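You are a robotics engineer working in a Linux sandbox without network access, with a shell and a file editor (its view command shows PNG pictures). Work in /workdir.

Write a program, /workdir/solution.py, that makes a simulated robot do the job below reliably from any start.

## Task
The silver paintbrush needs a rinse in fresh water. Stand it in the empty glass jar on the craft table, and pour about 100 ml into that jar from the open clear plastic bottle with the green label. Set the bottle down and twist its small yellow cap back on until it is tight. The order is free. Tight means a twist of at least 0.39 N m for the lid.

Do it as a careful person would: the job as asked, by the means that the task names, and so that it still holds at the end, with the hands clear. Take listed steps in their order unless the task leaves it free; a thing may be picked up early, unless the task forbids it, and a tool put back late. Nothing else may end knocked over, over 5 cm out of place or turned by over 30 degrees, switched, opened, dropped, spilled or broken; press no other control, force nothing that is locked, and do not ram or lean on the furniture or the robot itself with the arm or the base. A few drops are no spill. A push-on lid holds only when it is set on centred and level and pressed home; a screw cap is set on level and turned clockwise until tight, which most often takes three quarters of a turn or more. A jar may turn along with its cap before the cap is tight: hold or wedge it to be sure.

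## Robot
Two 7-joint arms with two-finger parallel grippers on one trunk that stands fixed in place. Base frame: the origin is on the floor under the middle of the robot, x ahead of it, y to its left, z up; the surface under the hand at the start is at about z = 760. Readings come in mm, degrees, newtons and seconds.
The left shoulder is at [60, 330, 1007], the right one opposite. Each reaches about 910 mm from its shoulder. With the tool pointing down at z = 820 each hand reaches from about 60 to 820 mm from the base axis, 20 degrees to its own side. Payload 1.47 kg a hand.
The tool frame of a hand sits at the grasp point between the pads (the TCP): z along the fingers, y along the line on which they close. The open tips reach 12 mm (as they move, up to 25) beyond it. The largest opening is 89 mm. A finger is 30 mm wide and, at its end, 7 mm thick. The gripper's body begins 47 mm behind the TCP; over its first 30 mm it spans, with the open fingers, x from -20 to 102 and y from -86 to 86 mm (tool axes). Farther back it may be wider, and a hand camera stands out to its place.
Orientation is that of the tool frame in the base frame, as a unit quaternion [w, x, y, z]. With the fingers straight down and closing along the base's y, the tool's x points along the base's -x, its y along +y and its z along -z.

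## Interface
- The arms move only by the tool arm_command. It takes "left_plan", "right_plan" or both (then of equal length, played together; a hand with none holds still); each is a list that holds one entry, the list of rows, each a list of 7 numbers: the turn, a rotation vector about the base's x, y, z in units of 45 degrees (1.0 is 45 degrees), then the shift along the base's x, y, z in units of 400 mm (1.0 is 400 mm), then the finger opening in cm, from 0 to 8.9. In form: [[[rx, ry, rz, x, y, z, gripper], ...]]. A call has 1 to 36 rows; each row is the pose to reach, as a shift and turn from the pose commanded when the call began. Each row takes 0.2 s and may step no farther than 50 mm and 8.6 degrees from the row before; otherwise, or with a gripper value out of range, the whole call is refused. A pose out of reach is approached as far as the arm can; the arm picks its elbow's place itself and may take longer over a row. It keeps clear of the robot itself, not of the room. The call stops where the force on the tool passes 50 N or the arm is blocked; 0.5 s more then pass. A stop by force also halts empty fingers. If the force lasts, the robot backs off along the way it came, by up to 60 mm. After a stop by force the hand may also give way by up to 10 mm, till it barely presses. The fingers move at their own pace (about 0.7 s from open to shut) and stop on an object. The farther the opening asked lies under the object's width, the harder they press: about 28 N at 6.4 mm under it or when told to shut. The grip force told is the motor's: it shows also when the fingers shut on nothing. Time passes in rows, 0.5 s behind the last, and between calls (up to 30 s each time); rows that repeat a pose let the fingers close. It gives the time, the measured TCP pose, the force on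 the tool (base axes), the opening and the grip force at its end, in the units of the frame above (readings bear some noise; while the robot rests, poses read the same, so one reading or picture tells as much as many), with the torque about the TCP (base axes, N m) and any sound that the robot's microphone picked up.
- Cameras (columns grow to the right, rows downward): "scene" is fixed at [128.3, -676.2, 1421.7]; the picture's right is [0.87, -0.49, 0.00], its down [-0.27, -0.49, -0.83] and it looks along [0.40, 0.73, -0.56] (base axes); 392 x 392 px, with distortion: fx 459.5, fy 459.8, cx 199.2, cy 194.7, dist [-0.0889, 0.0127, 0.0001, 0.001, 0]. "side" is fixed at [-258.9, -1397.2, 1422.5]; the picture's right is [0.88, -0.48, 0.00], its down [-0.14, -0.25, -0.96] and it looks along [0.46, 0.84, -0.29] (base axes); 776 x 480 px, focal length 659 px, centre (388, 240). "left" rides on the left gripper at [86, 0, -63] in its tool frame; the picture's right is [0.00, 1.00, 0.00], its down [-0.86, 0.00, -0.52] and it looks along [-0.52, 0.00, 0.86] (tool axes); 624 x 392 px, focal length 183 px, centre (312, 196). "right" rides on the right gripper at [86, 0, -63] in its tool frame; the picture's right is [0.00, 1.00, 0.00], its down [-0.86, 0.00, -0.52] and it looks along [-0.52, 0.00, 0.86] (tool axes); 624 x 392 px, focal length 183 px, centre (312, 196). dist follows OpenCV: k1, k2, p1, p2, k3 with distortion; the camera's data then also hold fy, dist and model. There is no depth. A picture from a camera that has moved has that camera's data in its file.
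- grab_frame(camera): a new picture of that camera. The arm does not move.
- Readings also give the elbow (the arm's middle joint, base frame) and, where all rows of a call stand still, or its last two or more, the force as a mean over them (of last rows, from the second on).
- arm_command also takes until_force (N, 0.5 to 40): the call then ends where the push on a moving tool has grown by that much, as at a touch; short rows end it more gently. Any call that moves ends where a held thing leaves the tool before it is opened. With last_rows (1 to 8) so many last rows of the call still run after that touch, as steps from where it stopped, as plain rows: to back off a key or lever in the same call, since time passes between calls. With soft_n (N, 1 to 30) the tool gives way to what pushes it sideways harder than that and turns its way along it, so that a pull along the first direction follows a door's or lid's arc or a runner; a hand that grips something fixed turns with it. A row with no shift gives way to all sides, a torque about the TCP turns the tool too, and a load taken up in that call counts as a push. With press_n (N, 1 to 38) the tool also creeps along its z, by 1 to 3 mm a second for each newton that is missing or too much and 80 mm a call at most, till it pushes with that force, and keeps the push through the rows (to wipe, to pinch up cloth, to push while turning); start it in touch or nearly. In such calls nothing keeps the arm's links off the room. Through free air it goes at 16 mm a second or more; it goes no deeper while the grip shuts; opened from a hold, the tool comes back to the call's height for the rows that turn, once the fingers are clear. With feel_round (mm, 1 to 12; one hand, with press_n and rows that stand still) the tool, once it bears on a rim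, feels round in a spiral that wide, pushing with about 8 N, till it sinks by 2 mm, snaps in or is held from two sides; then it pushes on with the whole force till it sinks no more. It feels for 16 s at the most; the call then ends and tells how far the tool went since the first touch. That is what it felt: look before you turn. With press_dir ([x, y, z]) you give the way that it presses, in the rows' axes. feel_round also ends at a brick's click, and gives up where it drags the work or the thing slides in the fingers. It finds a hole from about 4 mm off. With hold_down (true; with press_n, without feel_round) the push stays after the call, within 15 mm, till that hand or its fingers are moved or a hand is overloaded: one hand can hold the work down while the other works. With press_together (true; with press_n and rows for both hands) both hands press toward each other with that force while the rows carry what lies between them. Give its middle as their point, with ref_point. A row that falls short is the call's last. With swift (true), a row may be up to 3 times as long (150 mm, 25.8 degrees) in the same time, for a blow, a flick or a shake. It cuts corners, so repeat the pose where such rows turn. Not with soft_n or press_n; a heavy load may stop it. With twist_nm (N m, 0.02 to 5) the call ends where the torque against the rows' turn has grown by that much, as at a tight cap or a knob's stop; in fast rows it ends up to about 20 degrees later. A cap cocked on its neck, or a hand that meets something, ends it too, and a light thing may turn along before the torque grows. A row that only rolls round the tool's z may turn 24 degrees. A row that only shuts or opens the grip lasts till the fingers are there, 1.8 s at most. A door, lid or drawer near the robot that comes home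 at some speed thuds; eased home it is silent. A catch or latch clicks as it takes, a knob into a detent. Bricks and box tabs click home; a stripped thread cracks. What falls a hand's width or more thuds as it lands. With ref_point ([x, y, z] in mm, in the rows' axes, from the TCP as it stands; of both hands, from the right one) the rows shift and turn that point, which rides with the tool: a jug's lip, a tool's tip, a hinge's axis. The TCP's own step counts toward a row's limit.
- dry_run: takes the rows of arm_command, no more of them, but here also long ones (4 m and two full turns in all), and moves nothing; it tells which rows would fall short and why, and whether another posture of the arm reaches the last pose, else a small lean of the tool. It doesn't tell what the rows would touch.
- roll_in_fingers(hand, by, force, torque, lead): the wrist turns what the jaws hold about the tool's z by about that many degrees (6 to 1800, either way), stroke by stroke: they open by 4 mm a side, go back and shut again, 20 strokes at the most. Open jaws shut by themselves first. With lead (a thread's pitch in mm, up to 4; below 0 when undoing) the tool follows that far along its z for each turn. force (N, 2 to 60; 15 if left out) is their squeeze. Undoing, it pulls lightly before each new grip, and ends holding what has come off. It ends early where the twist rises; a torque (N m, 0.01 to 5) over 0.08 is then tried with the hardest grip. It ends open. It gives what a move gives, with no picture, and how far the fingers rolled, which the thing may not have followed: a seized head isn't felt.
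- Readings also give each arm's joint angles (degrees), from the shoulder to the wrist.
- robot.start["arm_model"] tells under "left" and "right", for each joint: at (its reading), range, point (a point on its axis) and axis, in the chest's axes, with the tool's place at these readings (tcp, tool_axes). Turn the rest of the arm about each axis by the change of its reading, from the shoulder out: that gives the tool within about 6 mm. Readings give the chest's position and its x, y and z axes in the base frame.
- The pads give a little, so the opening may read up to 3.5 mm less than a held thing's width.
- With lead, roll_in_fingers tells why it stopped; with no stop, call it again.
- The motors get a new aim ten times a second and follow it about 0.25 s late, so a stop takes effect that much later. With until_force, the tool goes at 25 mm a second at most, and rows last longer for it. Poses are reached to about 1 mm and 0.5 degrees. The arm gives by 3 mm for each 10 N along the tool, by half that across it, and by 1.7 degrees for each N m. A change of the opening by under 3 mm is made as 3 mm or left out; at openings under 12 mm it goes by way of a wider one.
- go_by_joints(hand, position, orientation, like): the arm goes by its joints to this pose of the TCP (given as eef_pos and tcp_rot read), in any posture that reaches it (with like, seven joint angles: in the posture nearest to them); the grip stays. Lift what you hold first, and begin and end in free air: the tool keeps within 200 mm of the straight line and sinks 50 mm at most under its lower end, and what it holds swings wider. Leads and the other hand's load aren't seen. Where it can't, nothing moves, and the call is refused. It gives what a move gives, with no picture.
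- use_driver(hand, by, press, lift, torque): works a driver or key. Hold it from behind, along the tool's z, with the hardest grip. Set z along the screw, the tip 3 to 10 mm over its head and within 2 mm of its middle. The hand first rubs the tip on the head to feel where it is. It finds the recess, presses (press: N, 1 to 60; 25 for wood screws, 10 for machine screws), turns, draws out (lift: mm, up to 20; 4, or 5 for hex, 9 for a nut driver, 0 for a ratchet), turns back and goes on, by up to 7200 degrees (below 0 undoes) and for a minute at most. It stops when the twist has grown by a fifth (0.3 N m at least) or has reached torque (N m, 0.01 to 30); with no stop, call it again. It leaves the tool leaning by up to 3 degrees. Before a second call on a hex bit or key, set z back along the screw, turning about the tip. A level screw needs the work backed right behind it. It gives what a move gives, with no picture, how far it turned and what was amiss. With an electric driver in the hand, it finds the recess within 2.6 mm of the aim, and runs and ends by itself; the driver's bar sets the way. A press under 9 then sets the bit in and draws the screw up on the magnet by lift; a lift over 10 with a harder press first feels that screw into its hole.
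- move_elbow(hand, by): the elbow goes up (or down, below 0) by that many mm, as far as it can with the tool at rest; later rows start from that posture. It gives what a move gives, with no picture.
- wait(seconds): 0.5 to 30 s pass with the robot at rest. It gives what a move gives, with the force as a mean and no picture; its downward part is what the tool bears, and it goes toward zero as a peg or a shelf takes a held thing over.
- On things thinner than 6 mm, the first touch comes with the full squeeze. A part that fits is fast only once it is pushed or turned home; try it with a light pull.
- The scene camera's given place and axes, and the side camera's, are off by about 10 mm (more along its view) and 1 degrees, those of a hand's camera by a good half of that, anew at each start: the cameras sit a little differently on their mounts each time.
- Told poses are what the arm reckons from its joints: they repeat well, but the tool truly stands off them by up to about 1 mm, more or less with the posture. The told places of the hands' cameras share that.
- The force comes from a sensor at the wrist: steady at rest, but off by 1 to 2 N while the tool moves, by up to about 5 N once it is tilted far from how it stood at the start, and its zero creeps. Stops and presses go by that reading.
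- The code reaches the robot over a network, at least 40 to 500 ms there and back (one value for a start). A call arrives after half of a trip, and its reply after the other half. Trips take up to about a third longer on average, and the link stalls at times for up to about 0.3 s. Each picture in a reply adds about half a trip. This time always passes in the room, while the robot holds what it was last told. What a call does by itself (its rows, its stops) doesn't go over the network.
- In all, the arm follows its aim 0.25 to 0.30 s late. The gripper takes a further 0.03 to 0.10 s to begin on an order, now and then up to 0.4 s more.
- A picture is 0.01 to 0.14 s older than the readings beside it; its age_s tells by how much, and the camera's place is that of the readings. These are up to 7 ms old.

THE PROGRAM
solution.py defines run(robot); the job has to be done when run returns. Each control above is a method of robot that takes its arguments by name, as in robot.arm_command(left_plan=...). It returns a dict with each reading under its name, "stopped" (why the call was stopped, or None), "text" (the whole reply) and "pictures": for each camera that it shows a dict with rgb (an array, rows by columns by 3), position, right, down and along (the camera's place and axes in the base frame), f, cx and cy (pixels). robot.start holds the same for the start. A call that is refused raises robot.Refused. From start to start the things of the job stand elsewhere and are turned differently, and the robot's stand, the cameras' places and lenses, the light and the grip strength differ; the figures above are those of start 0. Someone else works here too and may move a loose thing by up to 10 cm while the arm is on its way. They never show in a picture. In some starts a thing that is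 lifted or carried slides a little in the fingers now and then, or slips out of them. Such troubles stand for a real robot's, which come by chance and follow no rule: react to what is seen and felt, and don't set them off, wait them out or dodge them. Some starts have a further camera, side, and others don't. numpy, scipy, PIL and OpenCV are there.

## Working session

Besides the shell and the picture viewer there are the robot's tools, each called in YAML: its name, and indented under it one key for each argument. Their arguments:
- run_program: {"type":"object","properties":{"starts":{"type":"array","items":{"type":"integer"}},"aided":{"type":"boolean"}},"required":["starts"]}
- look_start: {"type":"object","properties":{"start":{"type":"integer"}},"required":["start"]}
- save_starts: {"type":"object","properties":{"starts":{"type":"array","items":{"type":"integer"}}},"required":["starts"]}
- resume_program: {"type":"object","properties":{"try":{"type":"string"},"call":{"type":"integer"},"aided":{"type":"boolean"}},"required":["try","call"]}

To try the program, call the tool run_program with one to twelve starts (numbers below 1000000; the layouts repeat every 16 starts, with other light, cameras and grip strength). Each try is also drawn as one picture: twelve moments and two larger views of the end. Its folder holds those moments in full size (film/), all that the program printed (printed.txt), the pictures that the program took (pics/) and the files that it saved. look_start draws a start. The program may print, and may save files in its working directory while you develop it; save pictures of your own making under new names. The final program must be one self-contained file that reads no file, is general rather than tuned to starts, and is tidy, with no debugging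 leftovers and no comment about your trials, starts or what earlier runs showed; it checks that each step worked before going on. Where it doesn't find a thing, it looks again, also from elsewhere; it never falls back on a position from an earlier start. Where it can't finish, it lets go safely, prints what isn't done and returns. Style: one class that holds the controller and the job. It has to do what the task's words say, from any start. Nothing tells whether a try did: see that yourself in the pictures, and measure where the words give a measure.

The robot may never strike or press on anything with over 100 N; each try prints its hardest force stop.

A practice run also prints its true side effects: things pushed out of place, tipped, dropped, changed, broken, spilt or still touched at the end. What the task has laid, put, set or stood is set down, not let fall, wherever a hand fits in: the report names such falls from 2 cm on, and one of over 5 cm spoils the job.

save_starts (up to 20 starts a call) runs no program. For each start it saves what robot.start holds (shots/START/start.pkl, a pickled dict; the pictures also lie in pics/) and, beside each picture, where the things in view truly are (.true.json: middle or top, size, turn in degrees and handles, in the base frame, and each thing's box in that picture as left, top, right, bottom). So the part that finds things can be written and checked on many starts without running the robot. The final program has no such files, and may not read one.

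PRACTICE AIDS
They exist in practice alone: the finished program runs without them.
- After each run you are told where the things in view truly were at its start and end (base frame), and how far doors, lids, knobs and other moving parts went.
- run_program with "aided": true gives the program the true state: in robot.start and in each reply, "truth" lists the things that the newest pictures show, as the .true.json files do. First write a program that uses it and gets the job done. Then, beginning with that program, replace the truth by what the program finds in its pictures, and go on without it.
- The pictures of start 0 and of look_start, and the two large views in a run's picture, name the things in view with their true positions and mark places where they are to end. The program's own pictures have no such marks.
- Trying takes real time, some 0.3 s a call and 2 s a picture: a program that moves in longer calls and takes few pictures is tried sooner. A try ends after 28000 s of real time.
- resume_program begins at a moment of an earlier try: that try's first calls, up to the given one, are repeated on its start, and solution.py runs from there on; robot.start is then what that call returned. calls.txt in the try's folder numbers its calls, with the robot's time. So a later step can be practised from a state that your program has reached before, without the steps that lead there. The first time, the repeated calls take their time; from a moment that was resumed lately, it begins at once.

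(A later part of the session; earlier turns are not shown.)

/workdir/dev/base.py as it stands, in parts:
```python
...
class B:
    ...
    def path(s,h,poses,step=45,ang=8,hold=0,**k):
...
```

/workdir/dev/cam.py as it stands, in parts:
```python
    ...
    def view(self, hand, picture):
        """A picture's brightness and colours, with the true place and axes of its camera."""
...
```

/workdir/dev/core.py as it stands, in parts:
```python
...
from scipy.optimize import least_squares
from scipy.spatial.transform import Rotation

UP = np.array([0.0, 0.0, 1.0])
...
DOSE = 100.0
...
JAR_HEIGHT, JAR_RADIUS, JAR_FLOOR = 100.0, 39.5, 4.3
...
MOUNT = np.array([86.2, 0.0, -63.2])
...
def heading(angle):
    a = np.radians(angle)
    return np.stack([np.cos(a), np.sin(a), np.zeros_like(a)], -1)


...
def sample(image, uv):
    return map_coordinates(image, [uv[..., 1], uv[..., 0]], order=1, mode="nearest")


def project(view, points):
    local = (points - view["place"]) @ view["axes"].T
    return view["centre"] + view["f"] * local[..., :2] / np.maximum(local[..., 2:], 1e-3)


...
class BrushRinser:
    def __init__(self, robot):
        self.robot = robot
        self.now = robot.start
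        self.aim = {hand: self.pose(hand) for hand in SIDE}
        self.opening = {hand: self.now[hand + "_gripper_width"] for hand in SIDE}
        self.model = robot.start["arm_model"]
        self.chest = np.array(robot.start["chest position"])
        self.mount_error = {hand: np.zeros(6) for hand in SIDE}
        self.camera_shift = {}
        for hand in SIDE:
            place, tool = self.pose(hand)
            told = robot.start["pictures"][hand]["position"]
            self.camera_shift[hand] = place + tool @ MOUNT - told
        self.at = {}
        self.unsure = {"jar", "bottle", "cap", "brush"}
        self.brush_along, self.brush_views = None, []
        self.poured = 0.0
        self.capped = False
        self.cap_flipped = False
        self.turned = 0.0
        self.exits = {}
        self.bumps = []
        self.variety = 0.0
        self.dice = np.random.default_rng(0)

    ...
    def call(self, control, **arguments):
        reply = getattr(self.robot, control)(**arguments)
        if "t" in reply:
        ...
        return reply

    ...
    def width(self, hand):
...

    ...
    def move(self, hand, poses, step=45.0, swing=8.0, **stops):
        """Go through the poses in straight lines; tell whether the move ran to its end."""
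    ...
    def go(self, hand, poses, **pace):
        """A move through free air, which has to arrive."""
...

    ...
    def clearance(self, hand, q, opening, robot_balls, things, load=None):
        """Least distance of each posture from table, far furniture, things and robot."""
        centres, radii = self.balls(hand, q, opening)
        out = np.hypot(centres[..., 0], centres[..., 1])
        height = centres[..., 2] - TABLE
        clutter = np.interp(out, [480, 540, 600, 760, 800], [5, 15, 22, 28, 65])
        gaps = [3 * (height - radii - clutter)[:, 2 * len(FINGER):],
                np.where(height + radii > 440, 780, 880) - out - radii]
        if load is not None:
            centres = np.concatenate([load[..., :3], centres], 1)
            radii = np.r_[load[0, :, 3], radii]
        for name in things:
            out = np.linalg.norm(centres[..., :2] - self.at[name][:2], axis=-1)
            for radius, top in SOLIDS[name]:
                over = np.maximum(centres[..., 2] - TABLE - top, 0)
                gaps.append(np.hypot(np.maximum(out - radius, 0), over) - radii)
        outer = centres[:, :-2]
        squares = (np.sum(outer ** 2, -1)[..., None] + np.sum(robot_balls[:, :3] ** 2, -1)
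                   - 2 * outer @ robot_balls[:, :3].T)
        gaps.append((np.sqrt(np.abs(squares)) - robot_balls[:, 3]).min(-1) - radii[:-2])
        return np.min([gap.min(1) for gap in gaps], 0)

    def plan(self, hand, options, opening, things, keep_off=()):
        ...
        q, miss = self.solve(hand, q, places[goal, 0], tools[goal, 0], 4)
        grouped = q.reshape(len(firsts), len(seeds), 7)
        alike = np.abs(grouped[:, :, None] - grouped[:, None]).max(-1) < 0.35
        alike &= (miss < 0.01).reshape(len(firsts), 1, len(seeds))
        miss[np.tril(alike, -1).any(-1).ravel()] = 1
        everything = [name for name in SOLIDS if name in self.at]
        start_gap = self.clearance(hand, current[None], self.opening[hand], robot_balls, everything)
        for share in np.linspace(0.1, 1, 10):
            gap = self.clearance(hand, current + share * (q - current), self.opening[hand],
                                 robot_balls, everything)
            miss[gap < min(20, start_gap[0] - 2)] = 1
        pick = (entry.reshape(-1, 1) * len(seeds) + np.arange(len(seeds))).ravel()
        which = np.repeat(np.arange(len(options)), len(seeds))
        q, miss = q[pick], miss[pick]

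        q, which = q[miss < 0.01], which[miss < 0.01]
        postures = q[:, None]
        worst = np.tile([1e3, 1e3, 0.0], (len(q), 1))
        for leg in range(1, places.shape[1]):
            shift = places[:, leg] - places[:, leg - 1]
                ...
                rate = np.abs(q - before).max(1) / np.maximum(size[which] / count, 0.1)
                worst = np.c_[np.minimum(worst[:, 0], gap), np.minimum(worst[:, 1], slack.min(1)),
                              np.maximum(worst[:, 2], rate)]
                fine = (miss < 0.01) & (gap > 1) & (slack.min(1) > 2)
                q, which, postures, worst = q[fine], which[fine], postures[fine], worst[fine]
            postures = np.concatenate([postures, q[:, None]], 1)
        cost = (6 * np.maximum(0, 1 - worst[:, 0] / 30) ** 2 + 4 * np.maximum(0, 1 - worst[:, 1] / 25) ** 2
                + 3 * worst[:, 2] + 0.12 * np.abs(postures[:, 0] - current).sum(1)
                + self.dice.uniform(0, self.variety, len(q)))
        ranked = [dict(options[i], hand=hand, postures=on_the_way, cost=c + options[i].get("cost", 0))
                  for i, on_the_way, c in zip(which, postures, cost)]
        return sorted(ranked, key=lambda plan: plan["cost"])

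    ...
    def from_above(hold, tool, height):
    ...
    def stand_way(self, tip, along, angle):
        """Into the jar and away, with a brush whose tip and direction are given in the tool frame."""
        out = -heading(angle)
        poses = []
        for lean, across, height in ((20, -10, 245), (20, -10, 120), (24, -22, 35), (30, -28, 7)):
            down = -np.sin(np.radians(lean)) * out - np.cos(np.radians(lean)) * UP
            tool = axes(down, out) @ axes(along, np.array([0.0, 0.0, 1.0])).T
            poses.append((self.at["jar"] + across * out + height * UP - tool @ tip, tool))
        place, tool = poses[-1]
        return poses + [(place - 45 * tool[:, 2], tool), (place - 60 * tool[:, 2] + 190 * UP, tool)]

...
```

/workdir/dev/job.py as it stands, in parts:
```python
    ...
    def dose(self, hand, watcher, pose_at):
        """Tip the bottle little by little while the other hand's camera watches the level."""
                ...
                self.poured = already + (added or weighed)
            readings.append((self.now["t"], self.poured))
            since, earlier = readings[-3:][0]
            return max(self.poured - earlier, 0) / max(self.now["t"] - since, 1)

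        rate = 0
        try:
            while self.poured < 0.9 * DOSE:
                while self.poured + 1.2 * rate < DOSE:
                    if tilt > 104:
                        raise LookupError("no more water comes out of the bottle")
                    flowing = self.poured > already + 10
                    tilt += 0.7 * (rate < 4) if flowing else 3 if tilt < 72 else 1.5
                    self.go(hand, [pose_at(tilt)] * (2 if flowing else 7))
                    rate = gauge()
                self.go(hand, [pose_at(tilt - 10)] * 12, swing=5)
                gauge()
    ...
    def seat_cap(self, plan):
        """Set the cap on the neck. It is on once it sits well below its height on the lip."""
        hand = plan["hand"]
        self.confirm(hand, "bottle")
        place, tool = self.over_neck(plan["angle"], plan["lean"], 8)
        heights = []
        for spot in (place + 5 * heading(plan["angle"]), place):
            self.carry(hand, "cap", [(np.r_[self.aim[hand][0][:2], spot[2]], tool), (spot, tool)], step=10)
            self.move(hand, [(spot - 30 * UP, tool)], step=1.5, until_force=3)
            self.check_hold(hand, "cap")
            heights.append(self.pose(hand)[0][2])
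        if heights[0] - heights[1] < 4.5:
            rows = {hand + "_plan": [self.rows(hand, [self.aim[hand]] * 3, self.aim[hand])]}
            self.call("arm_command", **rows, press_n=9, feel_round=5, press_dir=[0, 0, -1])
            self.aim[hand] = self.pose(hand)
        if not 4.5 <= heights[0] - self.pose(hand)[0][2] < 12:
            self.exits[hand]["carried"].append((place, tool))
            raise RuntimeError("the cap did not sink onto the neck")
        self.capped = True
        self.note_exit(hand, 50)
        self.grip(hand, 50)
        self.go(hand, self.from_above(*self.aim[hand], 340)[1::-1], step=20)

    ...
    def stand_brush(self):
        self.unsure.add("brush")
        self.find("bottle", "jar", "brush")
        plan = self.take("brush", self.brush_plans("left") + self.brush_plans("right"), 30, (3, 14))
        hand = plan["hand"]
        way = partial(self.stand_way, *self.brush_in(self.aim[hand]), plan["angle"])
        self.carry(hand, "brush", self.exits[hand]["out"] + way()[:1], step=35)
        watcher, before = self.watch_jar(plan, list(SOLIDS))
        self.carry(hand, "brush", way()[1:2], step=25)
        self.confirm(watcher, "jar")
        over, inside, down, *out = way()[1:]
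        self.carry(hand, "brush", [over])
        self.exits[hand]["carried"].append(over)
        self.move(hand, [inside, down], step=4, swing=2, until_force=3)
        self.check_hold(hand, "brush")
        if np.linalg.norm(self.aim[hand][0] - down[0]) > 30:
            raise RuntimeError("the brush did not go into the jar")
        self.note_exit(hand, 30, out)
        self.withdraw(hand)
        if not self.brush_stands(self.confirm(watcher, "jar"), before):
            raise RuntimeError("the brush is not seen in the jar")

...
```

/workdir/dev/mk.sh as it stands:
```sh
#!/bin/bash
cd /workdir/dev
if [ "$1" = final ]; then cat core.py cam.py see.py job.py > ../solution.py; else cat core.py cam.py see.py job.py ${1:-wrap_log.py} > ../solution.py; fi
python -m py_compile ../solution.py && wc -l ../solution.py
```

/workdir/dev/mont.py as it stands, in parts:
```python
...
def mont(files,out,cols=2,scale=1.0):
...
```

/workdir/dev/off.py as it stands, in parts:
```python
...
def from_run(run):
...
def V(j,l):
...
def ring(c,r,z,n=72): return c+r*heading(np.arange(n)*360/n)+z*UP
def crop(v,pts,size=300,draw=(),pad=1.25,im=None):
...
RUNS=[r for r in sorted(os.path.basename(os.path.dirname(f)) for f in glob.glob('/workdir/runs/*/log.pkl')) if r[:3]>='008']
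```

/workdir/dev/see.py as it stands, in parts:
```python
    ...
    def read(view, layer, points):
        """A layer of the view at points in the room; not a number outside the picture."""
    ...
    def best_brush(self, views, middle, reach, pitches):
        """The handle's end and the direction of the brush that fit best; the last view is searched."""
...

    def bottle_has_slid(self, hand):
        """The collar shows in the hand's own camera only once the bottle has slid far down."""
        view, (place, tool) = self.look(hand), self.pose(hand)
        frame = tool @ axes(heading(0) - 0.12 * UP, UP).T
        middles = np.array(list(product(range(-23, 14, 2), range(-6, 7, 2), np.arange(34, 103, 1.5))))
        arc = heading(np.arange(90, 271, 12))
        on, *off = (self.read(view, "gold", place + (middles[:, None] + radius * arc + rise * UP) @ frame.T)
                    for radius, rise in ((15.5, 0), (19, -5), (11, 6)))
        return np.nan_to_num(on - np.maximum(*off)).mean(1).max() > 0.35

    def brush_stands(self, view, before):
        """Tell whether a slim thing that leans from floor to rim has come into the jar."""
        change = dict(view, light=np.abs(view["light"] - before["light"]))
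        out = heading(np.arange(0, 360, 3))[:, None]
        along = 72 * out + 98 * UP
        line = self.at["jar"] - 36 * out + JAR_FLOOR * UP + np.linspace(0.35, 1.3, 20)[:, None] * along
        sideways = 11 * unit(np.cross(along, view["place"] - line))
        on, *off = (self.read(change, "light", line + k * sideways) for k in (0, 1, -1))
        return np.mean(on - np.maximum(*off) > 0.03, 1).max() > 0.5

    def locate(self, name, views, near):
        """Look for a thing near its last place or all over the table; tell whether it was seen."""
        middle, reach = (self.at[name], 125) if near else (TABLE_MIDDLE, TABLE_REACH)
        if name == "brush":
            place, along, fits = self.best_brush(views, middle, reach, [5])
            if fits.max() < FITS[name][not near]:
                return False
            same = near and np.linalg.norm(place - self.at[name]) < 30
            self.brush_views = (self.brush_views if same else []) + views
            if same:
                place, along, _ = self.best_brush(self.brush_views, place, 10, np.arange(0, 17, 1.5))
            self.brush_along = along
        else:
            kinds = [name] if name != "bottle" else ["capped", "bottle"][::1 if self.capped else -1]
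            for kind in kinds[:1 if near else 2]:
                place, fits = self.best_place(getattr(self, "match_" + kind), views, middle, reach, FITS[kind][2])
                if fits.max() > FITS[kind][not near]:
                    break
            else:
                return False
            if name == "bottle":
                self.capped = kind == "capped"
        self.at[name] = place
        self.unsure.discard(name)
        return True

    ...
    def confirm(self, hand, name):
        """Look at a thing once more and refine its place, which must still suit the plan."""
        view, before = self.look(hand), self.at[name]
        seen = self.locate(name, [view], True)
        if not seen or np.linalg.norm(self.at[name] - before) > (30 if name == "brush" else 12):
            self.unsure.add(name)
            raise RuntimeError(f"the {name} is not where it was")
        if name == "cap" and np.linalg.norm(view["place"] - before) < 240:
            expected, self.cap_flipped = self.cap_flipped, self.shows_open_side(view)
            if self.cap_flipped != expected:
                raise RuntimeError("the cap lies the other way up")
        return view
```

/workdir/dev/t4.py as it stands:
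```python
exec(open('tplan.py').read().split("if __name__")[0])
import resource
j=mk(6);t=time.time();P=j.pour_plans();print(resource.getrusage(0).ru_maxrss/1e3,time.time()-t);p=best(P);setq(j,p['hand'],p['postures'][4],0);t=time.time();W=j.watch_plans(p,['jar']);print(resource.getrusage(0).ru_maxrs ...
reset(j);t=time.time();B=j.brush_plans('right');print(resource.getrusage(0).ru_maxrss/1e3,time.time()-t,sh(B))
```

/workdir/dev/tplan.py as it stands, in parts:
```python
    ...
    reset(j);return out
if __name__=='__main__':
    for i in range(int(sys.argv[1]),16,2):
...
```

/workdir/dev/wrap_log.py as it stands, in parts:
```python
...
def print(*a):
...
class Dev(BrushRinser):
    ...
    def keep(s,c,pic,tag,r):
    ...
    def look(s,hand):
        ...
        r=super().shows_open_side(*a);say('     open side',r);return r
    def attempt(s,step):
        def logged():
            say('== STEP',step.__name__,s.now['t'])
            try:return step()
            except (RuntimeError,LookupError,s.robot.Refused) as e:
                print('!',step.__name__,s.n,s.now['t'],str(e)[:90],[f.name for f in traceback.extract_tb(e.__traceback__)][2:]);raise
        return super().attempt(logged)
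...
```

```bash
cd /workdir/dev; cat > rp.py <<'E'
def rep(f,a,b):
    s=open(f).read();assert s.count(a)==1,(f,a,s.count(a));open(f,'w').write(s.replace(a,b))
def between(f,a,b,new):
    s=open(f).read();i=s.index(a);k=s.index(b,i);open(f,'w').write(s[:i]+new+s[k:])
E
python - <<'E'
from rp import *
rep('core.py','''        outer = centres[:, :-2]
        squares = (np.sum(outer ** 2, -1)[..., None] + np.sum(robot_balls[:, :3] ** 2, -1)
                   - 2 * outer @ robot_balls[:, :3].T)
        gaps.append((np.sqrt(np.abs(squares)) - robot_balls[:, 3]).min(-1) - radii[:-2])
''','''        gaps += [(cdist(centres[:, k], robot_balls[:, :3]) - robot_balls[:, 3]).min(1, keepdims=True) - radius
                 for k, radius in enumerate(radii[:-2])]
''')
rep('core.py','from scipy.spatial.transform','from scipy.spatial.distance import cdist\nfrom scipy.spatial.transform')
rep('core.py','''            gap = self.clearance(hand, current + share * (q - current), self.opening[hand],
                                 robot_balls, everything)
            miss[gap < min(20, start_gap[0] - 2)] = 1
''','''            left = np.flatnonzero(miss < 0.01)
            if not len(left):
                return []
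            gap = self.clearance(hand, current + share * (q[left] - current), self.opening[hand],
                                 robot_balls, everything)
            miss[left[gap < min(20, start_gap[0] - 2)]] = 1
''')
rep('core.py','''                + self.dice.uniform(0, self.variety, len(q)))
''','''                + self.dice.uniform(0, self.variety, len(q)))
        for spot in self.poor_views:
            cost += 2 * np.any(np.linalg.norm(places + tools @ MOUNT - spot, axis=-1) < 70, 1)[which]
''')
rep('core.py','self.bumps = []','self.bumps, self.poor_views = [], []')
rep('core.py','(24, -22, 35), (30, -28, 7))','(24, -22, 35), (31, -31, -8))')
between('see.py','    def bottle_has_slid','    def brush_stands','''    def bottle_has_slid(self, hand):
        """The collar fills much of the hand's own picture only once the bottle has slid far down."""
        return np.sum(self.look(hand)["gold"][:, 170:455] > 0.6) > 1000 or self.width(hand) < 55

''')
rep('see.py','''                place, along, _ = self.best_brush(self.brush_views, place, 10, np.arange(0, 17, 1.5))''','''                _, along, _ = self.best_brush(self.brush_views, place, 10, np.arange(0, 17, 1.5))''')
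rep('see.py','''        if not seen or np.linalg''','''        if not seen:
            self.poor_views.append(view["place"])
        if not seen or np.linalg''')
rep('job.py','while self.poured + 1.2 * rate < DOSE:','while self.poured + 1.2 * rate < DOSE - 4:')
rep('job.py','self.go(hand, self.from_above(*self.aim[hand], 340)[1::-1], step=20)','self.move(hand, self.from_above(*self.aim[hand], 340)[1::-1], step=20)')
rep('job.py','''down[0]) > 30:
            raise RuntimeError("the brush did not go into the jar")
''','''down[0]) > 40:
            raise RuntimeError("the brush did not go into the jar")
        self.confirm(watcher, "jar")
''')
rep('wrap_log.py','''    def attempt(s,step):''','''    def dose(s,hand,watcher,pose_at):
        w=lambda:s.call('wait',seconds=8)[hand+'_wrist_force'][2]
        a=w();b=w();p=s.poured;super().dose(hand,watcher,pose_at);w();c=w();v=s.look(watcher);print('weighed',round(102*(c-b)),'drift',round(102*(b-a)),'seen',round(s.poured-p))
    def attempt(s,step):''')
E
python t4.py; ./mk.sh
```

```text
104.188 0.8711609840393066
135.152 1.5410029888153076 r192/2.6 l490/8.6
135.152 5.211408376693726 r1542/1.1
1203 ../solution.py
```

run_program:
  starts: [22,25,26,27,28,29,30,31,33,34]
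  aided: true

```text
start 22: the program ran to its end; ended at 446 s after 220 calls; force stops 0; side effects: none; picture: runs/017_start22/film.png
truly, at the start (base frame, mm): round paintbrush middle [626.0, -51.0, 777.0], turned 90.0 degrees; rinse jar top [264.0, -340.0, 765.0], turned 90.0 degrees; water bottle middle [263.0, 13.0, 866.0], turned -48.0 degrees; rinsing jar middle [264.0, -340.0, 810.0], turned 90.0 degrees; lid middle [350.0, 70.0, 766.0], turned -90.0 degrees; sepia paint pan middle [571.0, 133.0, 774.0], turned -60.0 degrees; rust paint pan middle [544.0, 180.0, 774.0], turned -60.0 degrees; black paint pan middle [598.0, 85.0, 774.0], turned -60.0 degrees; ochre paint pan middle [517.0, 228.0, 773.0], turned -60.0 degrees; white paint pan middle [626.0, 37.0, 774.0], turned -60.0 degrees; balloon card middle [596.0, -38.0, 760.0], turned -90.0 degrees; navy paint pan middle [608.0, 154.0, 774.0], turned -60.0 degrees; violet paint pan middle [581.0, 201.0, 774.0], turned -60.0 degrees; indigo paint pan middle [635.0, 106.0, 774.0], turned -60.0 degrees; cobalt paint pan middle [554.0, 249.0, 773.0], turned -60.0 degrees; watercolour box middle [623.0, 162.0, 770.0], turned -60.0 degrees
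truly, at the end (base frame, mm): round paintbrush middle [218.0, -315.0, 852.0], turned 61.0 degrees; rinse jar top [228.0, -294.0, 765.0], turned 90.0 degrees; water bottle middle [264.0, 10.0, 866.0], turned -56.0 degrees; rinsing jar middle [228.0, -294.0, 810.0], turned 90.0 degrees; sponge middle [515.0, 420.0, 776.0]; happy birthday stamp middle [525.0, -520.0, 774.0], turned -86.0 degrees
! pour 27 50.5 the jar is not where it was ['watch_jar', 'confirm']
weighed 92 drift 10 seen 92
poured 92 t 445.8 calls 220 looks 56

start 25: the program ran to its end; ended at 421 s after 194 calls; force stops 0; side effects: none; picture: runs/017_start25/film.png
truly, at the start (base frame, mm): round paintbrush middle [626.0, 48.0, 777.0], turned 90.0 degrees; rinse jar top [257.0, -64.0, 765.0], turned -158.0 degrees; water bottle middle [555.0, -40.0, 866.0], turned 97.0 degrees; rinsing jar middle [257.0, -64.0, 810.0], turned -158.0 degrees; lid middle [350.0, 170.0, 766.0], turned -90.0 degrees
truly, at the end (base frame, mm): round paintbrush middle [238.0, -77.0, 852.0], turned 40.0 degrees; water bottle middle [555.0, -50.0, 866.0], turned 105.0 degrees; rinsing jar middle [257.0, -64.0, 810.0], turned -158.0 degrees; happy birthday stamp middle [525.0, -420.0, 774.0], turned -86.0 degrees; sponge middle [515.0, 520.0, 776.0]; ochre paint pan middle [517.0, 328.0, 773.0], turned -60.0 degrees
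! pour 23 31.6 the bottle is not where it was ['take', 'confirm']
weighed 41 drift 10 seen 101
poured 101 t 420.6 calls 194 looks 46

start 26: the program ran to its end; ended at 625 s after 336 calls; force stops 0; side effects: none; picture: runs/017_start26/film.png
truly, at the start (base frame, mm): round paintbrush middle [626.0, 48.0, 777.0], turned 90.0 degrees; rinse jar top [367.0, -314.0, 765.0], turned 159.0 degrees; water bottle middle [241.0, -31.0, 866.0], turned 141.0 degrees; rinsing jar middle [367.0, -314.0, 810.0], turned 159.0 degrees; lid middle [350.0, 170.0, 766.0], turned -90.0 degrees
truly, at the end (base frame, mm): round paintbrush middle [347.0, -324.0, 852.0], turned 21.0 degrees; rinse jar top [368.0, -313.0, 765.0], turned 159.0 degrees; water bottle middle [241.0, -32.0, 866.0], turned 138.0 degrees; rinsing jar middle [368.0, -313.0, 810.0], turned 159.0 degrees; happy birthday stamp middle [525.0, -420.0, 774.0], turned -86.0 degrees; lid middle [241.0, -32.0, 970.0], turned 1.0 degrees; sponge middle [515.0, 520.0, 776.0]; ochre paint pan middle [517.0, 328.0, 773.0], turned -60.0 degrees
weighed 71 drift 0 seen 90
! stand_brush 190 387.2 the brush is not seen in the jar []
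! stand_brush 206 424.2 the right hand met something on its way down ['take', 'descend']
! stand_brush 216 436.1 no clear way was found ['take', 'enter']
! stand_brush 226 448.5 no clear way was found ['take', 'enter']
! stand_brush 236 461.5 no clear way was found ['take', 'enter']
! stand_brush 246 474.0 no clear way was found ['take', 'enter']
! stand_brush 256 486.2 no clear way was found ['take', 'enter']
! stand_brush 266 498.8 no clear way was found ['take', 'enter']
! stand_brush 271 506.1 no clear way was found ['take', 'enter']
! stand_brush 286 535.4 no clear way was found ['take', 'enter']
! stand_brush 296 548.5 no clear way was found ['take', 'enter']
! stand_brush 306 563.2 no clear way was found ['take', 'enter']
! stand_brush 316 581.0 no clear way was found ['take', 'enter']
! stand_brush 321 589.1 no clear way was found ['take', 'enter']
! stand_brush 336 624.4 no clear way was found ['take', 'enter']
Not done: standing the brush in the jar (no clear way was found).
poured 90 t 624.4 calls 336 looks 81

start 27: the program ran to its end; ended at 472 s after 222 calls; force stops 0; side effects: none; picture: runs/017_start27/film.png
truly, at the start (base frame, mm): round paintbrush middle [676.0, -2.0, 777.0], turned 90.0 degrees; rinse jar top [321.0, 46.0, 765.0], turned -3.0 degrees; water bottle middle [550.0, -83.0, 866.0], turned 16.0 degrees; rinsing jar middle [321.0, 46.0, 810.0], turned -3.0 degrees; lid middle [400.0, 120.0, 766.0], turned -90.0 degrees
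truly, at the end (base frame, mm): round paintbrush middle [339.0, 31.0, 852.0], turned 138.0 degrees; rinse jar top [321.0, 46.0, 765.0], turned -3.0 degrees; water bottle middle [538.0, -84.0, 866.0], turned 14.0 degrees; rinsing jar middle [321.0, 46.0, 810.0], turned -3.0 degrees; lid middle [538.0, -84.0, 970.0], turned 9.0 degrees
weighed 51 drift 0 seen 151
! close_bottle 123 242.7 the cap did not sink onto the neck ['seat_cap']
poured 151 t 472.3 calls 222 looks 52

start 28: the program ran to its end; ended at 418 s after 213 calls; force stops 0; side effects: none; picture: runs/017_start28/film.png
truly, at the start (base frame, mm): round paintbrush middle [676.0, 48.0, 777.0], turned 90.0 degrees; rinse jar top [430.0, -322.0, 765.0], turned 2.0 degrees; water bottle middle [521.0, -70.0, 866.0], turned 153.0 degrees; rinsing jar middle [430.0, -322.0, 810.0], turned 2.0 degrees; lid middle [400.0, 170.0, 766.0], turned -90.0 degrees; happy birthday stamp middle [575.0, -420.0, 774.0], turned -86.0 degrees; blank card middle [645.0, -285.0, 762.0], turned -92.0 degrees
truly, at the end (base frame, mm): round paintbrush middle [437.0, -345.0, 852.0], turned 100.0 degrees; rinse jar top [430.0, -322.0, 765.0], turned 2.0 degrees; water bottle middle [520.0, -66.0, 866.0], turned 150.0 degrees; rinsing jar middle [430.0, -322.0, 810.0], turned 2.0 degrees; lid middle [520.0, -66.0, 970.0], turned 7.0 degrees
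truly, parts that move: stamp press lid turns from 0 (shut) to 178 (open) degrees: -0.2 at the start, -0.2 to -0.2 on the way, -0.2 at the end
weighed 112 drift 10 seen 95
poured 95 t 418.2 calls 213 looks 54

start 29: the program ran to its end; ended at 368 s after 200 calls; force stops 0; side effects: none; picture: runs/017_start29/film.png
truly, at the start (base frame, mm): round paintbrush middle [676.0, -51.0, 777.0], turned 90.0 degrees; rinse jar top [334.0, -322.0, 765.0], turned -14.0 degrees; water bottle middle [298.0, -31.0, 866.0], turned 85.0 degrees; rinsing jar middle [334.0, -322.0, 810.0], turned -14.0 degrees; lid middle [400.0, 70.0, 766.0], turned -90.0 degrees; rust paint pan middle [594.0, 180.0, 774.0], turned -60.0 degrees; ochre paint pan middle [567.0, 228.0, 773.0], turned -60.0 degrees
truly, at the end (base frame, mm): round paintbrush middle [313.0, -330.0, 852.0], turned 20.0 degrees; rinse jar top [335.0, -322.0, 765.0], turned -14.0 degrees; water bottle middle [297.0, -31.0, 866.0], turned 85.0 degrees; rinsing jar middle [335.0, -322.0, 810.0], turned -14.0 degrees; lid middle [297.0, -31.0, 970.0], turned 1.0 degrees
weighed 112 drift 0 seen 102
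poured 102 t 367.5 calls 200 looks 55

start 30: the program ran to its end; ended at 452 s after 259 calls; force stops 0; side effects: none; picture: runs/017_start30/film.png
truly, at the start (base frame, mm): round paintbrush middle [626.0, -52.0, 777.0], turned 90.0 degrees; rinse jar top [320.0, -340.0, 765.0], turned -84.0 degrees; water bottle middle [328.0, 3.0, 866.0], turned -76.0 degrees; rinsing jar middle [320.0, -340.0, 810.0], turned -84.0 degrees; lid middle [350.0, 70.0, 766.0], turned -90.0 degrees
truly, at the end (base frame, mm): round paintbrush middle [315.0, -359.0, 852.0], turned 80.0 degrees; rinse jar top [320.0, -336.0, 765.0], turned -83.0 degrees; water bottle middle [317.0, 18.0, 866.0], turned -75.0 degrees; rinsing jar middle [320.0, -336.0, 810.0], turned -83.0 degrees; sponge middle [515.0, 420.0, 776.0]; lid middle [317.0, 18.0, 970.0], turned -39.0 degrees; happy birthday stamp middle [525.0, -520.0, 774.0], turned -86.0 degrees
truly, parts that move: stamp press lid turns from 0 (shut) to 178 (open) degrees: -0.2 at the start, -0.2 to -0.2 on the way, -0.2 at the end
weighed 82 drift -10 seen 104
! close_bottle 126 200.9 the bottle is not where it was ['take', 'confirm']
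! close_bottle 154 242.8 the bottle is not where it was ['take', 'confirm']
poured 104 t 452.2 calls 259 looks 63

start 31: the program ran to its end; ended at 385 s after 193 calls; force stops 0; side effects: none; picture: runs/017_start31/film.png
truly, at the start (base frame, mm): round paintbrush middle [626.0, 49.0, 777.0], turned 90.0 degrees; rinse jar top [327.0, 72.0, 765.0], turned -132.0 degrees; water bottle middle [540.0, -38.0, 866.0], turned 27.0 degrees; rinsing jar middle [327.0, 72.0, 810.0], turned -132.0 degrees; lid middle [350.0, 170.0, 766.0], turned -90.0 degrees; rust paint pan middle [544.0, 280.0, 774.0], turned -60.0 degrees; sepia paint pan middle [571.0, 233.0, 774.0], turned -60.0 degrees; ochre paint pan middle [517.0, 328.0, 773.0], turned -60.0 degrees; black paint pan middle [598.0, 185.0, 774.0], turned -60.0 degrees; violet paint pan middle [581.0, 301.0, 774.0], turned -60.0 degrees; navy paint pan middle [608.0, 254.0, 774.0], turned -60.0 degrees; white paint pan middle [626.0, 137.0, 774.0], turned -60.0 degrees; cobalt paint pan middle [554.0, 349.0, 773.0], turned -60.0 degrees; balloon card middle [596.0, 62.0, 760.0], turned -90.0 degrees; indigo paint pan middle [635.0, 206.0, 774.0], turned -60.0 degrees; watercolour box middle [623.0, 262.0, 770.0], turned -60.0 degrees
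truly, at the end (base frame, mm): round paintbrush middle [305.0, 65.0, 852.0], turned 21.0 degrees; rinse jar top [327.0, 72.0, 765.0], turned -132.0 degrees; water bottle middle [540.0, -37.0, 866.0], turned 19.0 degrees; rinsing jar middle [327.0, 72.0, 810.0], turned -132.0 degrees; happy birthday stamp middle [525.0, -420.0, 774.0], turned -86.0 degrees; sponge middle [515.0, 520.0, 776.0]; ochre paint pan middle [517.0, 328.0, 773.0], turned -60.0 degrees
weighed 82 drift 10 seen 102
poured 102 t 384.6 calls 193 looks 51

start 33: the program ran to its end; ended at 488 s after 219 calls; force stops 0; side effects: none; picture: runs/017_start33/film.png
truly, at the start (base frame, mm): round paintbrush middle [676.0, -2.0, 777.0], turned 90.0 degrees; rinse jar top [341.0, -227.0, 765.0], turned -159.0 degrees; water bottle middle [497.0, -54.0, 866.0], turned -122.0 degrees; rinsing jar middle [341.0, -227.0, 810.0], turned -159.0 degrees; lid middle [400.0, 120.0, 766.0], turned -90.0 degrees
truly, at the end (base frame, mm): round paintbrush middle [343.0, -250.0, 851.0], turned 99.0 degrees; rinse jar top [341.0, -227.0, 765.0], turned -159.0 degrees; water bottle middle [493.0, -40.0, 866.0], turned -120.0 degrees; rinsing jar middle [341.0, -227.0, 810.0], turned -159.0 degrees
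weighed 82 drift 10 seen 95
! close_bottle 116 237.3 the bottle is not where it was ['take', 'confirm']
poured 95 t 488.0 calls 219 looks 54

start 34: the program ran to its end; ended at 831 s after 400 calls; force stops 0; side effects: none; picture: runs/017_start34/film.png
truly, at the start (base frame, mm): round paintbrush middle [626.0, -2.0, 777.0], turned 90.0 degrees; rinse jar top [322.0, -28.0, 765.0], turned 83.0 degrees; water bottle middle [332.0, 218.0, 866.0], turned -143.0 degrees; rinsing jar middle [322.0, -28.0, 810.0], turned 83.0 degrees; ochre paint pan middle [517.0, 278.0, 773.0], turned -60.0 degrees; sponge middle [515.0, 470.0, 776.0]; cobalt paint pan middle [554.0, 299.0, 773.0], turned -60.0 degrees; rust paint pan middle [544.0, 230.0, 774.0], turned -60.0 degrees; olive paint pan middle [590.0, 320.0, 773.0], turned -60.0 degrees; violet paint pan middle [581.0, 251.0, 774.0], turned -60.0 degrees; crimson paint pan middle [627.0, 340.0, 773.0], turned -60.0 degrees; pine paint pan middle [617.0, 272.0, 774.0], turned -60.0 degrees; sepia paint pan middle [571.0, 183.0, 774.0], turned -60.0 degrees; lid middle [350.0, 120.0, 766.0], turned -90.0 degrees; navy paint pan middle [608.0, 203.0, 774.0], turned -60.0 degrees; orange paint pan middle [654.0, 293.0, 773.0], turned -60.0 degrees
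truly, at the end (base frame, mm): round paintbrush middle [338.0, -45.0, 852.0], turned 139.0 degrees; rinse jar top [321.0, -28.0, 765.0], turned 83.0 degrees; water bottle middle [332.0, 219.0, 866.0], turned -145.0 degrees; rinsing jar middle [321.0, -28.0, 810.0], turned 83.0 degrees; lid middle [332.0, 219.0, 970.0], turned 6.0 degrees; sponge middle [515.0, 470.0, 776.0]; happy birthday stamp middle [525.0, -470.0, 774.0], turned -86.0 degrees
weighed 82 drift 0 seen 95
! stand_brush 183 367.4 the brush is not seen in the jar []
! stand_brush 201 404.1 the brush is not where it was ['take', 'confirm']
! stand_brush 214 435.9 the brush is not where it was ['take', 'confirm']
! stand_brush 227 460.5 the brush is not where it was ['take', 'confirm']
! stand_brush 240 487.9 the brush is not where it was ['take', 'confirm']
! stand_brush 253 518.4 the brush is not where it was ['take', 'confirm']
! stand_brush 266 551.0 the brush is not where it was ['take', 'confirm']
! stand_brush 279 583.1 the brush is not where it was ['take', 'confirm']
! stand_brush 292 617.9 the brush is not where it was ['take', 'confirm']
! stand_brush 305 640.7 the brush is not where it was ['take', 'confirm']
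! stand_brush 333 688.5 the brush is not where it was ['take', 'confirm']
! stand_brush 356 729.0 the brush is not where it was ['take', 'confirm']
! stand_brush 369 760.9 the brush is not where it was ['take', 'confirm']
! stand_brush 382 790.6 the brush is not where it was ['take', 'confirm']
! stand_brush 395 823.4 the brush is not where it was ['take', 'confirm']
Not done: standing the brush in the jar (the brush is not where it was).
poured 95 t 830.7 calls 400 looks 84
```

```bash
cd /workdir/runs; for d in 017_start{25,26,27}; do echo $d $(grep -E "water|^[0-9]+ arm" $d/out.txt | awk '/arm/{t=$4} /water/{printf "%s:%s ",t,$2}'); done; sed -n '/== STEP pour/,/^weighed/p' 017_start27/out.txt | grep -v "fit jar\|LOOK.*gauge" | cut -c1-110 | head -90
```

```text
017_start25 118.7:0.0 121.6:0.0 124.5:0.0 127.3:0.0 130.1:0.0 132.8:0.0 135.6:0.0 138.4:0.0 141.2:0.0 144.1:0.0 146.9:0.0 149.7:0.0 152.5:0.0 155.3:0.0 158.1:97.5 162.3:101.2
017_start26 77.1:0.0 79.5:0.0 81.8:0.0 84.2:0.0 86.6:0.0 89.0:0.0 91.4:0.0 93.8:0.0 96.2:0.0 98.5:0.0 101.0:0.0 103.3:0.0 105.7:40.0 107.1:48.8 108.5:57.5 109.9:60.0 111.3:58.8 112.7:71.2 114.1:73.8 115.5:83.8 116.8:90.0 120.4:88.8 122.0:95.0 125.8:88.8 127.4:97.5 131.0:88.8 132.6:96.2 136.4:90.0
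017_start27 77.7:0.0 80.0:0.0 82.4:0.0 84.8:0.0 87.1:0.0 89.5:0.0 91.9:0.0 94.2:0.0 96.6:0.0 99.0:0.0 101.3:50.0 102.7:23.8 104.1:27.5 105.4:43.8 106.8:10.0 109.2:55.0 110.5:63.8 111.9:77.5 113.2:76.2 114.6:175.0 118.4:151.2
== STEP pour 11.9
11 go_ r 15.1 [550.0, -162.5, 1091.6] F [0.1, -0.1, -0.1] w 88.7  
   LOOK 2 right confirm<take
     fit bottle [547.4 -75.4] [62.] err [-2.6  7.6]
14 arm r 16.5 [550.0, -162.7, 1091.8] F [0.0, 0.1, -0.2] w 88.7  
15 arm r 22.7 [546.5, -132.2, 957.1] F [0.2, 0.1, -0.1] w 88.7  
   LOOK 3 right confirm<take
     fit bottle [547.  -74.4] [118.] err [-3.   8.6]
17 arm r 29.1 [546.8, -70.1, 842.6] F [0.0, -2.1, 2.4] w 88.7  
18 arm r 31.0 [547.0, -69.6, 842.3] F [0.6, 0.0, 0.2] w 58.3  
      T bottle [548.0, -81.0, 866.0] yaw 16.0 tilt 0
19 arm r 33.1 [546.7, -69.5, 981.5] F [-0.1, 0.2, -4.2] w 58.3  
      T bottle [547.0, -81.0, 1006.0] yaw 16.0 tilt 0
   LOOK 4 right bottle_has_slid<bring
21 arm r 36.0 [338.6, -19.3, 981.8] F [-0.5, 0.4, -3.9] w 58.3  
      T bottle [342.0, -30.0, 1006.0] yaw 31.0 tilt 0
   LOOK 5 right bottle_has_slid<bring
23 go_ l 40.6 [403.7, 92.5, 1049.7] F [-0.1, -0.2, 0.0] w 88.7  
   LOOK 6 left confirm<watch_jar
26 arm l 50.5 [403.0, 92.2, 828.7] F [0.1, 0.0, 0.2] w 88.7  
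   LOOK 7 left confirm<watch_jar
28 arm r 51.7 [332.0, -17.2, 982.3] F [-0.1, 0.2, -4.0] w 58.3  
      T bottle [335.0, -28.0, 1007.0] yaw 31.0 tilt 0
29 arm r 53.0 [334.6, -28.6, 953.6] F [-0.2, 0.2, -3.6] w 58.3  
      T bottle [337.0, -34.0, 980.0] yaw 30.0 tilt 12
30 arm r 54.3 [338.3, -39.3, 900.8] F [-0.3, 0.0, -3.8] w 58.3  
      T bottle [339.0, -39.0, 928.0] yaw 29.0 tilt 25
31 arm r 55.6 [339.8, -46.6, 896.9] F [-0.2, 0.2, -3.8] w 58.3  
      T bottle [339.0, -41.0, 923.0] yaw 28.0 tilt 37
32 arm r 56.7 [340.0, -48.4, 892.4] F [0.0, 0.1, -3.8] w 58.3  
      T bottle [338.0, -39.0, 918.0] yaw 26.0 tilt 45
33 arm r 57.8 [344.3, -63.9, 883.2] F [-0.8, 0.2, -3.6] w 58.3  
      T bottle [341.0, -50.0, 906.0] yaw 24.0 tilt 56
   LOOK 8 right bottle_has_slid<bring
   LOOK 9 left confirm<dose
38 arm r 77.7 [346.7, -69.5, 880.2] F [0.0, 0.0, -3.6] w 58.3  
      T bottle [343.0, -55.0, 902.0] yaw 23.0 tilt 59
     water 0.0
40 arm r 80.0 [347.8, -73.3, 877.0] F [-0.1, 0.1, -3.7] w 58.3  
      T bottle [344.0, -57.0, 898.0] yaw 22.0 tilt 62
     water 0.0
42 arm r 82.4 [348.5, -75.8, 873.6] F [0.0, 0.0, -3.6] w 58.3  
      T bottle [344.0, -59.0, 894.0] yaw 22.0 tilt 65
     water 0.0
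44 arm r 84.8 [349.1, -78.6, 870.7] F [0.1, -0.1, -3.8] w 58.3  
      T bottle [345.0, -61.0, 890.0] yaw 21.0 tilt 68
     water 0.0
46 arm r 87.1 [350.2, -80.8, 867.1] F [-0.3, -0.1, -3.8] w 58.3  
      T bottle [346.0, -62.0, 885.0] yaw 20.0 tilt 71
     water 0.0
48 arm r 89.5 [350.7, -83.1, 868.1] F [-0.1, -0.1, -3.8] w 58.3  
      T bottle [346.0, -63.0, 885.0] yaw 19.0 tilt 74
     water 0.0
50 arm r 91.9 [350.4, -82.8, 870.1] F [-0.3, -0.1, -3.7] w 58.3  
      T bottle [346.0, -63.0, 887.0] yaw 19.0 tilt 75
     water 0.0
52 arm r 94.2 [351.3, -84.3, 871.2] F [-0.1, 0.0, -3.7] w 58.3  
      T bottle [346.0, -64.0, 887.0] yaw 18.0 tilt 77
     water 0.0
54 arm r 96.6 [350.6, -84.9, 873.1] F [-0.1, -0.1, -3.8] w 58.3  
      T bottle [345.0, -64.0, 889.0] yaw 18.0 tilt 78
     water 0.0
56 arm r 99.0 [351.3, -85.8, 875.0] F [-0.1, 0.0, -3.7] w 58.3  
      T bottle [346.0, -64.0, 890.0] yaw 18.0 tilt 80
     water 0.0
58 arm r 101.3 [351.2, -86.2, 876.8] F [-0.3, 0.0, -3.7] w 58.3  
      T bottle [346.0, -64.0, 892.0] yaw 17.0 tilt 81
     water 50.0
60 arm r 102.7 [351.2, -86.2, 876.8] F [-0.3, 0.0, -3.6] w 58.3  
     water 23.8
62 arm r 104.1 [351.2, -86.2, 876.8] F [-0.2, 0.0, -3.7] w 58.3  
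     water 27.5
64 arm r 105.4 [351.8, -86.4, 877.9] F [-0.1, -0.2, -3.4] w 58.3  
     water 43.8
66 arm r 106.8 [351.7, -86.4, 877.9] F [-0.1, -0.1, -3.5] w 58.3  
     water 10.0
68 arm r 109.2 [351.8, -86.3, 879.7] F [0.0, 0.1, -3.2] w 58.3  
      T bottle [346.0, -64.0, 894.0] yaw 17.0 tilt 84
     water 55.0
70 arm r 110.5 [351.5, -86.7, 881.0] F [0.0, -0.1, -3.2] w 58.3  
     water 63.8
72 arm r 111.9 [351.5, -86.8, 881.1] F [-0.2, -0.1, -3.1] w 58.3  
     water 77.5
74 arm r 113.2 [351.5, -86.8, 881.1] F [-0.1, 0.0, -3.1] w 58.3  
     water 76.2
76 arm r 114.6 [351.5, -86.8, 881.1] F [-0.2, -0.1, -2.9] w 58.3  
     water 175.0
78 arm r 118.4 [350.4, -83.1, 868.5] F [0.2, 0.0, -3.0] w 58.3  
      T bottle [346.0, -63.0, 886.0] yaw 19.0 tilt 74
     water 151.2
```

```bash
cd /workdir/dev; cat > wv.py <<'E'
from off import *
import sys
# wv.py run:k1,k2.. (indices into gauge list, negative ok)
ims=[]
for a in sys.argv[1:]:
    run,ks=a.split(':');j,L=from_run(run)
    G=[i for i,l in enumerate(L) if l['tag']=='gauge<dose'];b=[i for i,l in enumerate(L) if l['tag']=='confirm<dose'][-1];G=[g for g in G if g>b]
    vb=V(j,L[b]);c=L[G[0]]['at']['jar'];P=np.r_[ring(c,42,0),ring(c,42,70)]
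    top=[crop(vb,P,250,[],1.1)];low=[crop(vb,P,250,[ring(c,39.5,4.3,36),ring(c,39.5,24.3,36)],1.1)]
    for k in ks.split(','):
        v=V(j,L[G[int(k)]]);top.append(crop(v,P,250,[],1.1));d=v['light']-vb['light']
        low.append(crop(v,P,250,[],1.1,cv2.cvtColor(np.clip(128+d*300,0,255).astype(np.uint8),8)))
    ims+=top+low
mont(ims,'m.png',len(top),1)
E
python wv.py 017_start27:10,14,-2,-1 017_start25:-6,-4,-2,-1
```

```text
(no output)
```

View /workdir/dev/m.png

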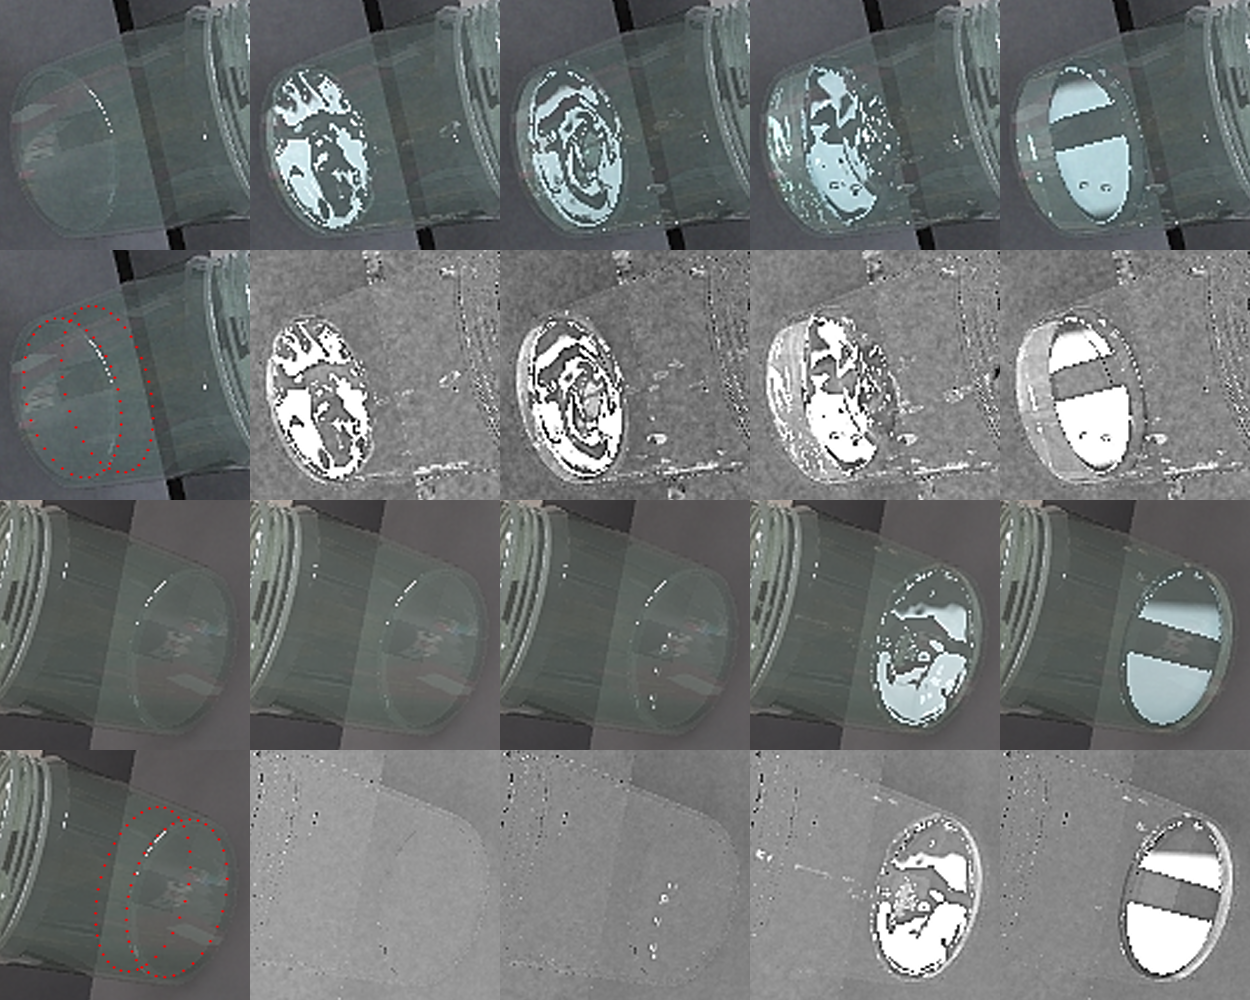

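```bash
cd /workdir/dev; cat > wd.py <<'E'
# extract unrolled wall data for all pours
from off import *
out={}
for run in [r for r in RUNS if r[:3]>='015']:
    j,L=from_run(run)
    B=[i for i,l in enumerate(L) if l['tag']=='confirm<dose']
    if not B:continue
    b=B[-1];G=[i for i,l in enumerate(L) if l['tag'] in('gauge<dose','dose<pour') and i>b]
    c=L[G[0]]['at']['jar'];vb=V(j,L[b]);keep=lambda v:{k:v[k] for k in('place','axes','f','centre','light','rgb')}
    out[run]=dict(jar=c,before=keep(vb),views=[keep(V(j,L[g])) for g in G[max(0,len(G)-17):]],t=[L[g]['now']['t'] for g in G[max(0,len(G)-17):]])
    pickle.dump(out[run],open(f'wd/{run}.pkl','wb'));del out[run]
E
mkdir -p wd; python wd.py; cat > wu.py <<'E'
from off import *
import sys
def unroll(D,v,layer='d',az=np.arange(-80,81,1.),hs=np.arange(-4,50,0.25)):
    toward=v['place']-D['jar'];arc=heading(np.degrees(np.arctan2(toward[1],toward[0]))+az)
    wall=D['jar']+JAR_RADIUS*arc+hs[:,None,None]*UP
    im=v['light']-D['before']['light'] if layer=='d' else v['light']
    return sample(im,project(v,wall))
def load():
    for f in sorted(glob.glob('/workdir/dev/wd/*.pkl')):yield os.path.basename(f)[:-4],pickle.load(open(f,'rb'))
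if __name__=='__main__':
    ims=[]
    for n,D in load():
        u=unroll(D,D['views'][int(sys.argv[1])])[::-1];im=cv2.cvtColor(np.clip(110+u*350,0,255).astype(np.uint8),8)
        im=cv2.resize(im,(240,260));cv2.putText(im,n,(2,12),0,0.45,(0,0,255),1)
        for h in range(0,50,5):cv2.line(im,(0,int((50-h)*260/54)),(6 if h%10 else 14,int((50-h)*260/54)),(0,255,255))
        ims.append(im)
    mont(ims,'m.png',5,1)
E
python wu.py -1
```

```text
(no output)
```

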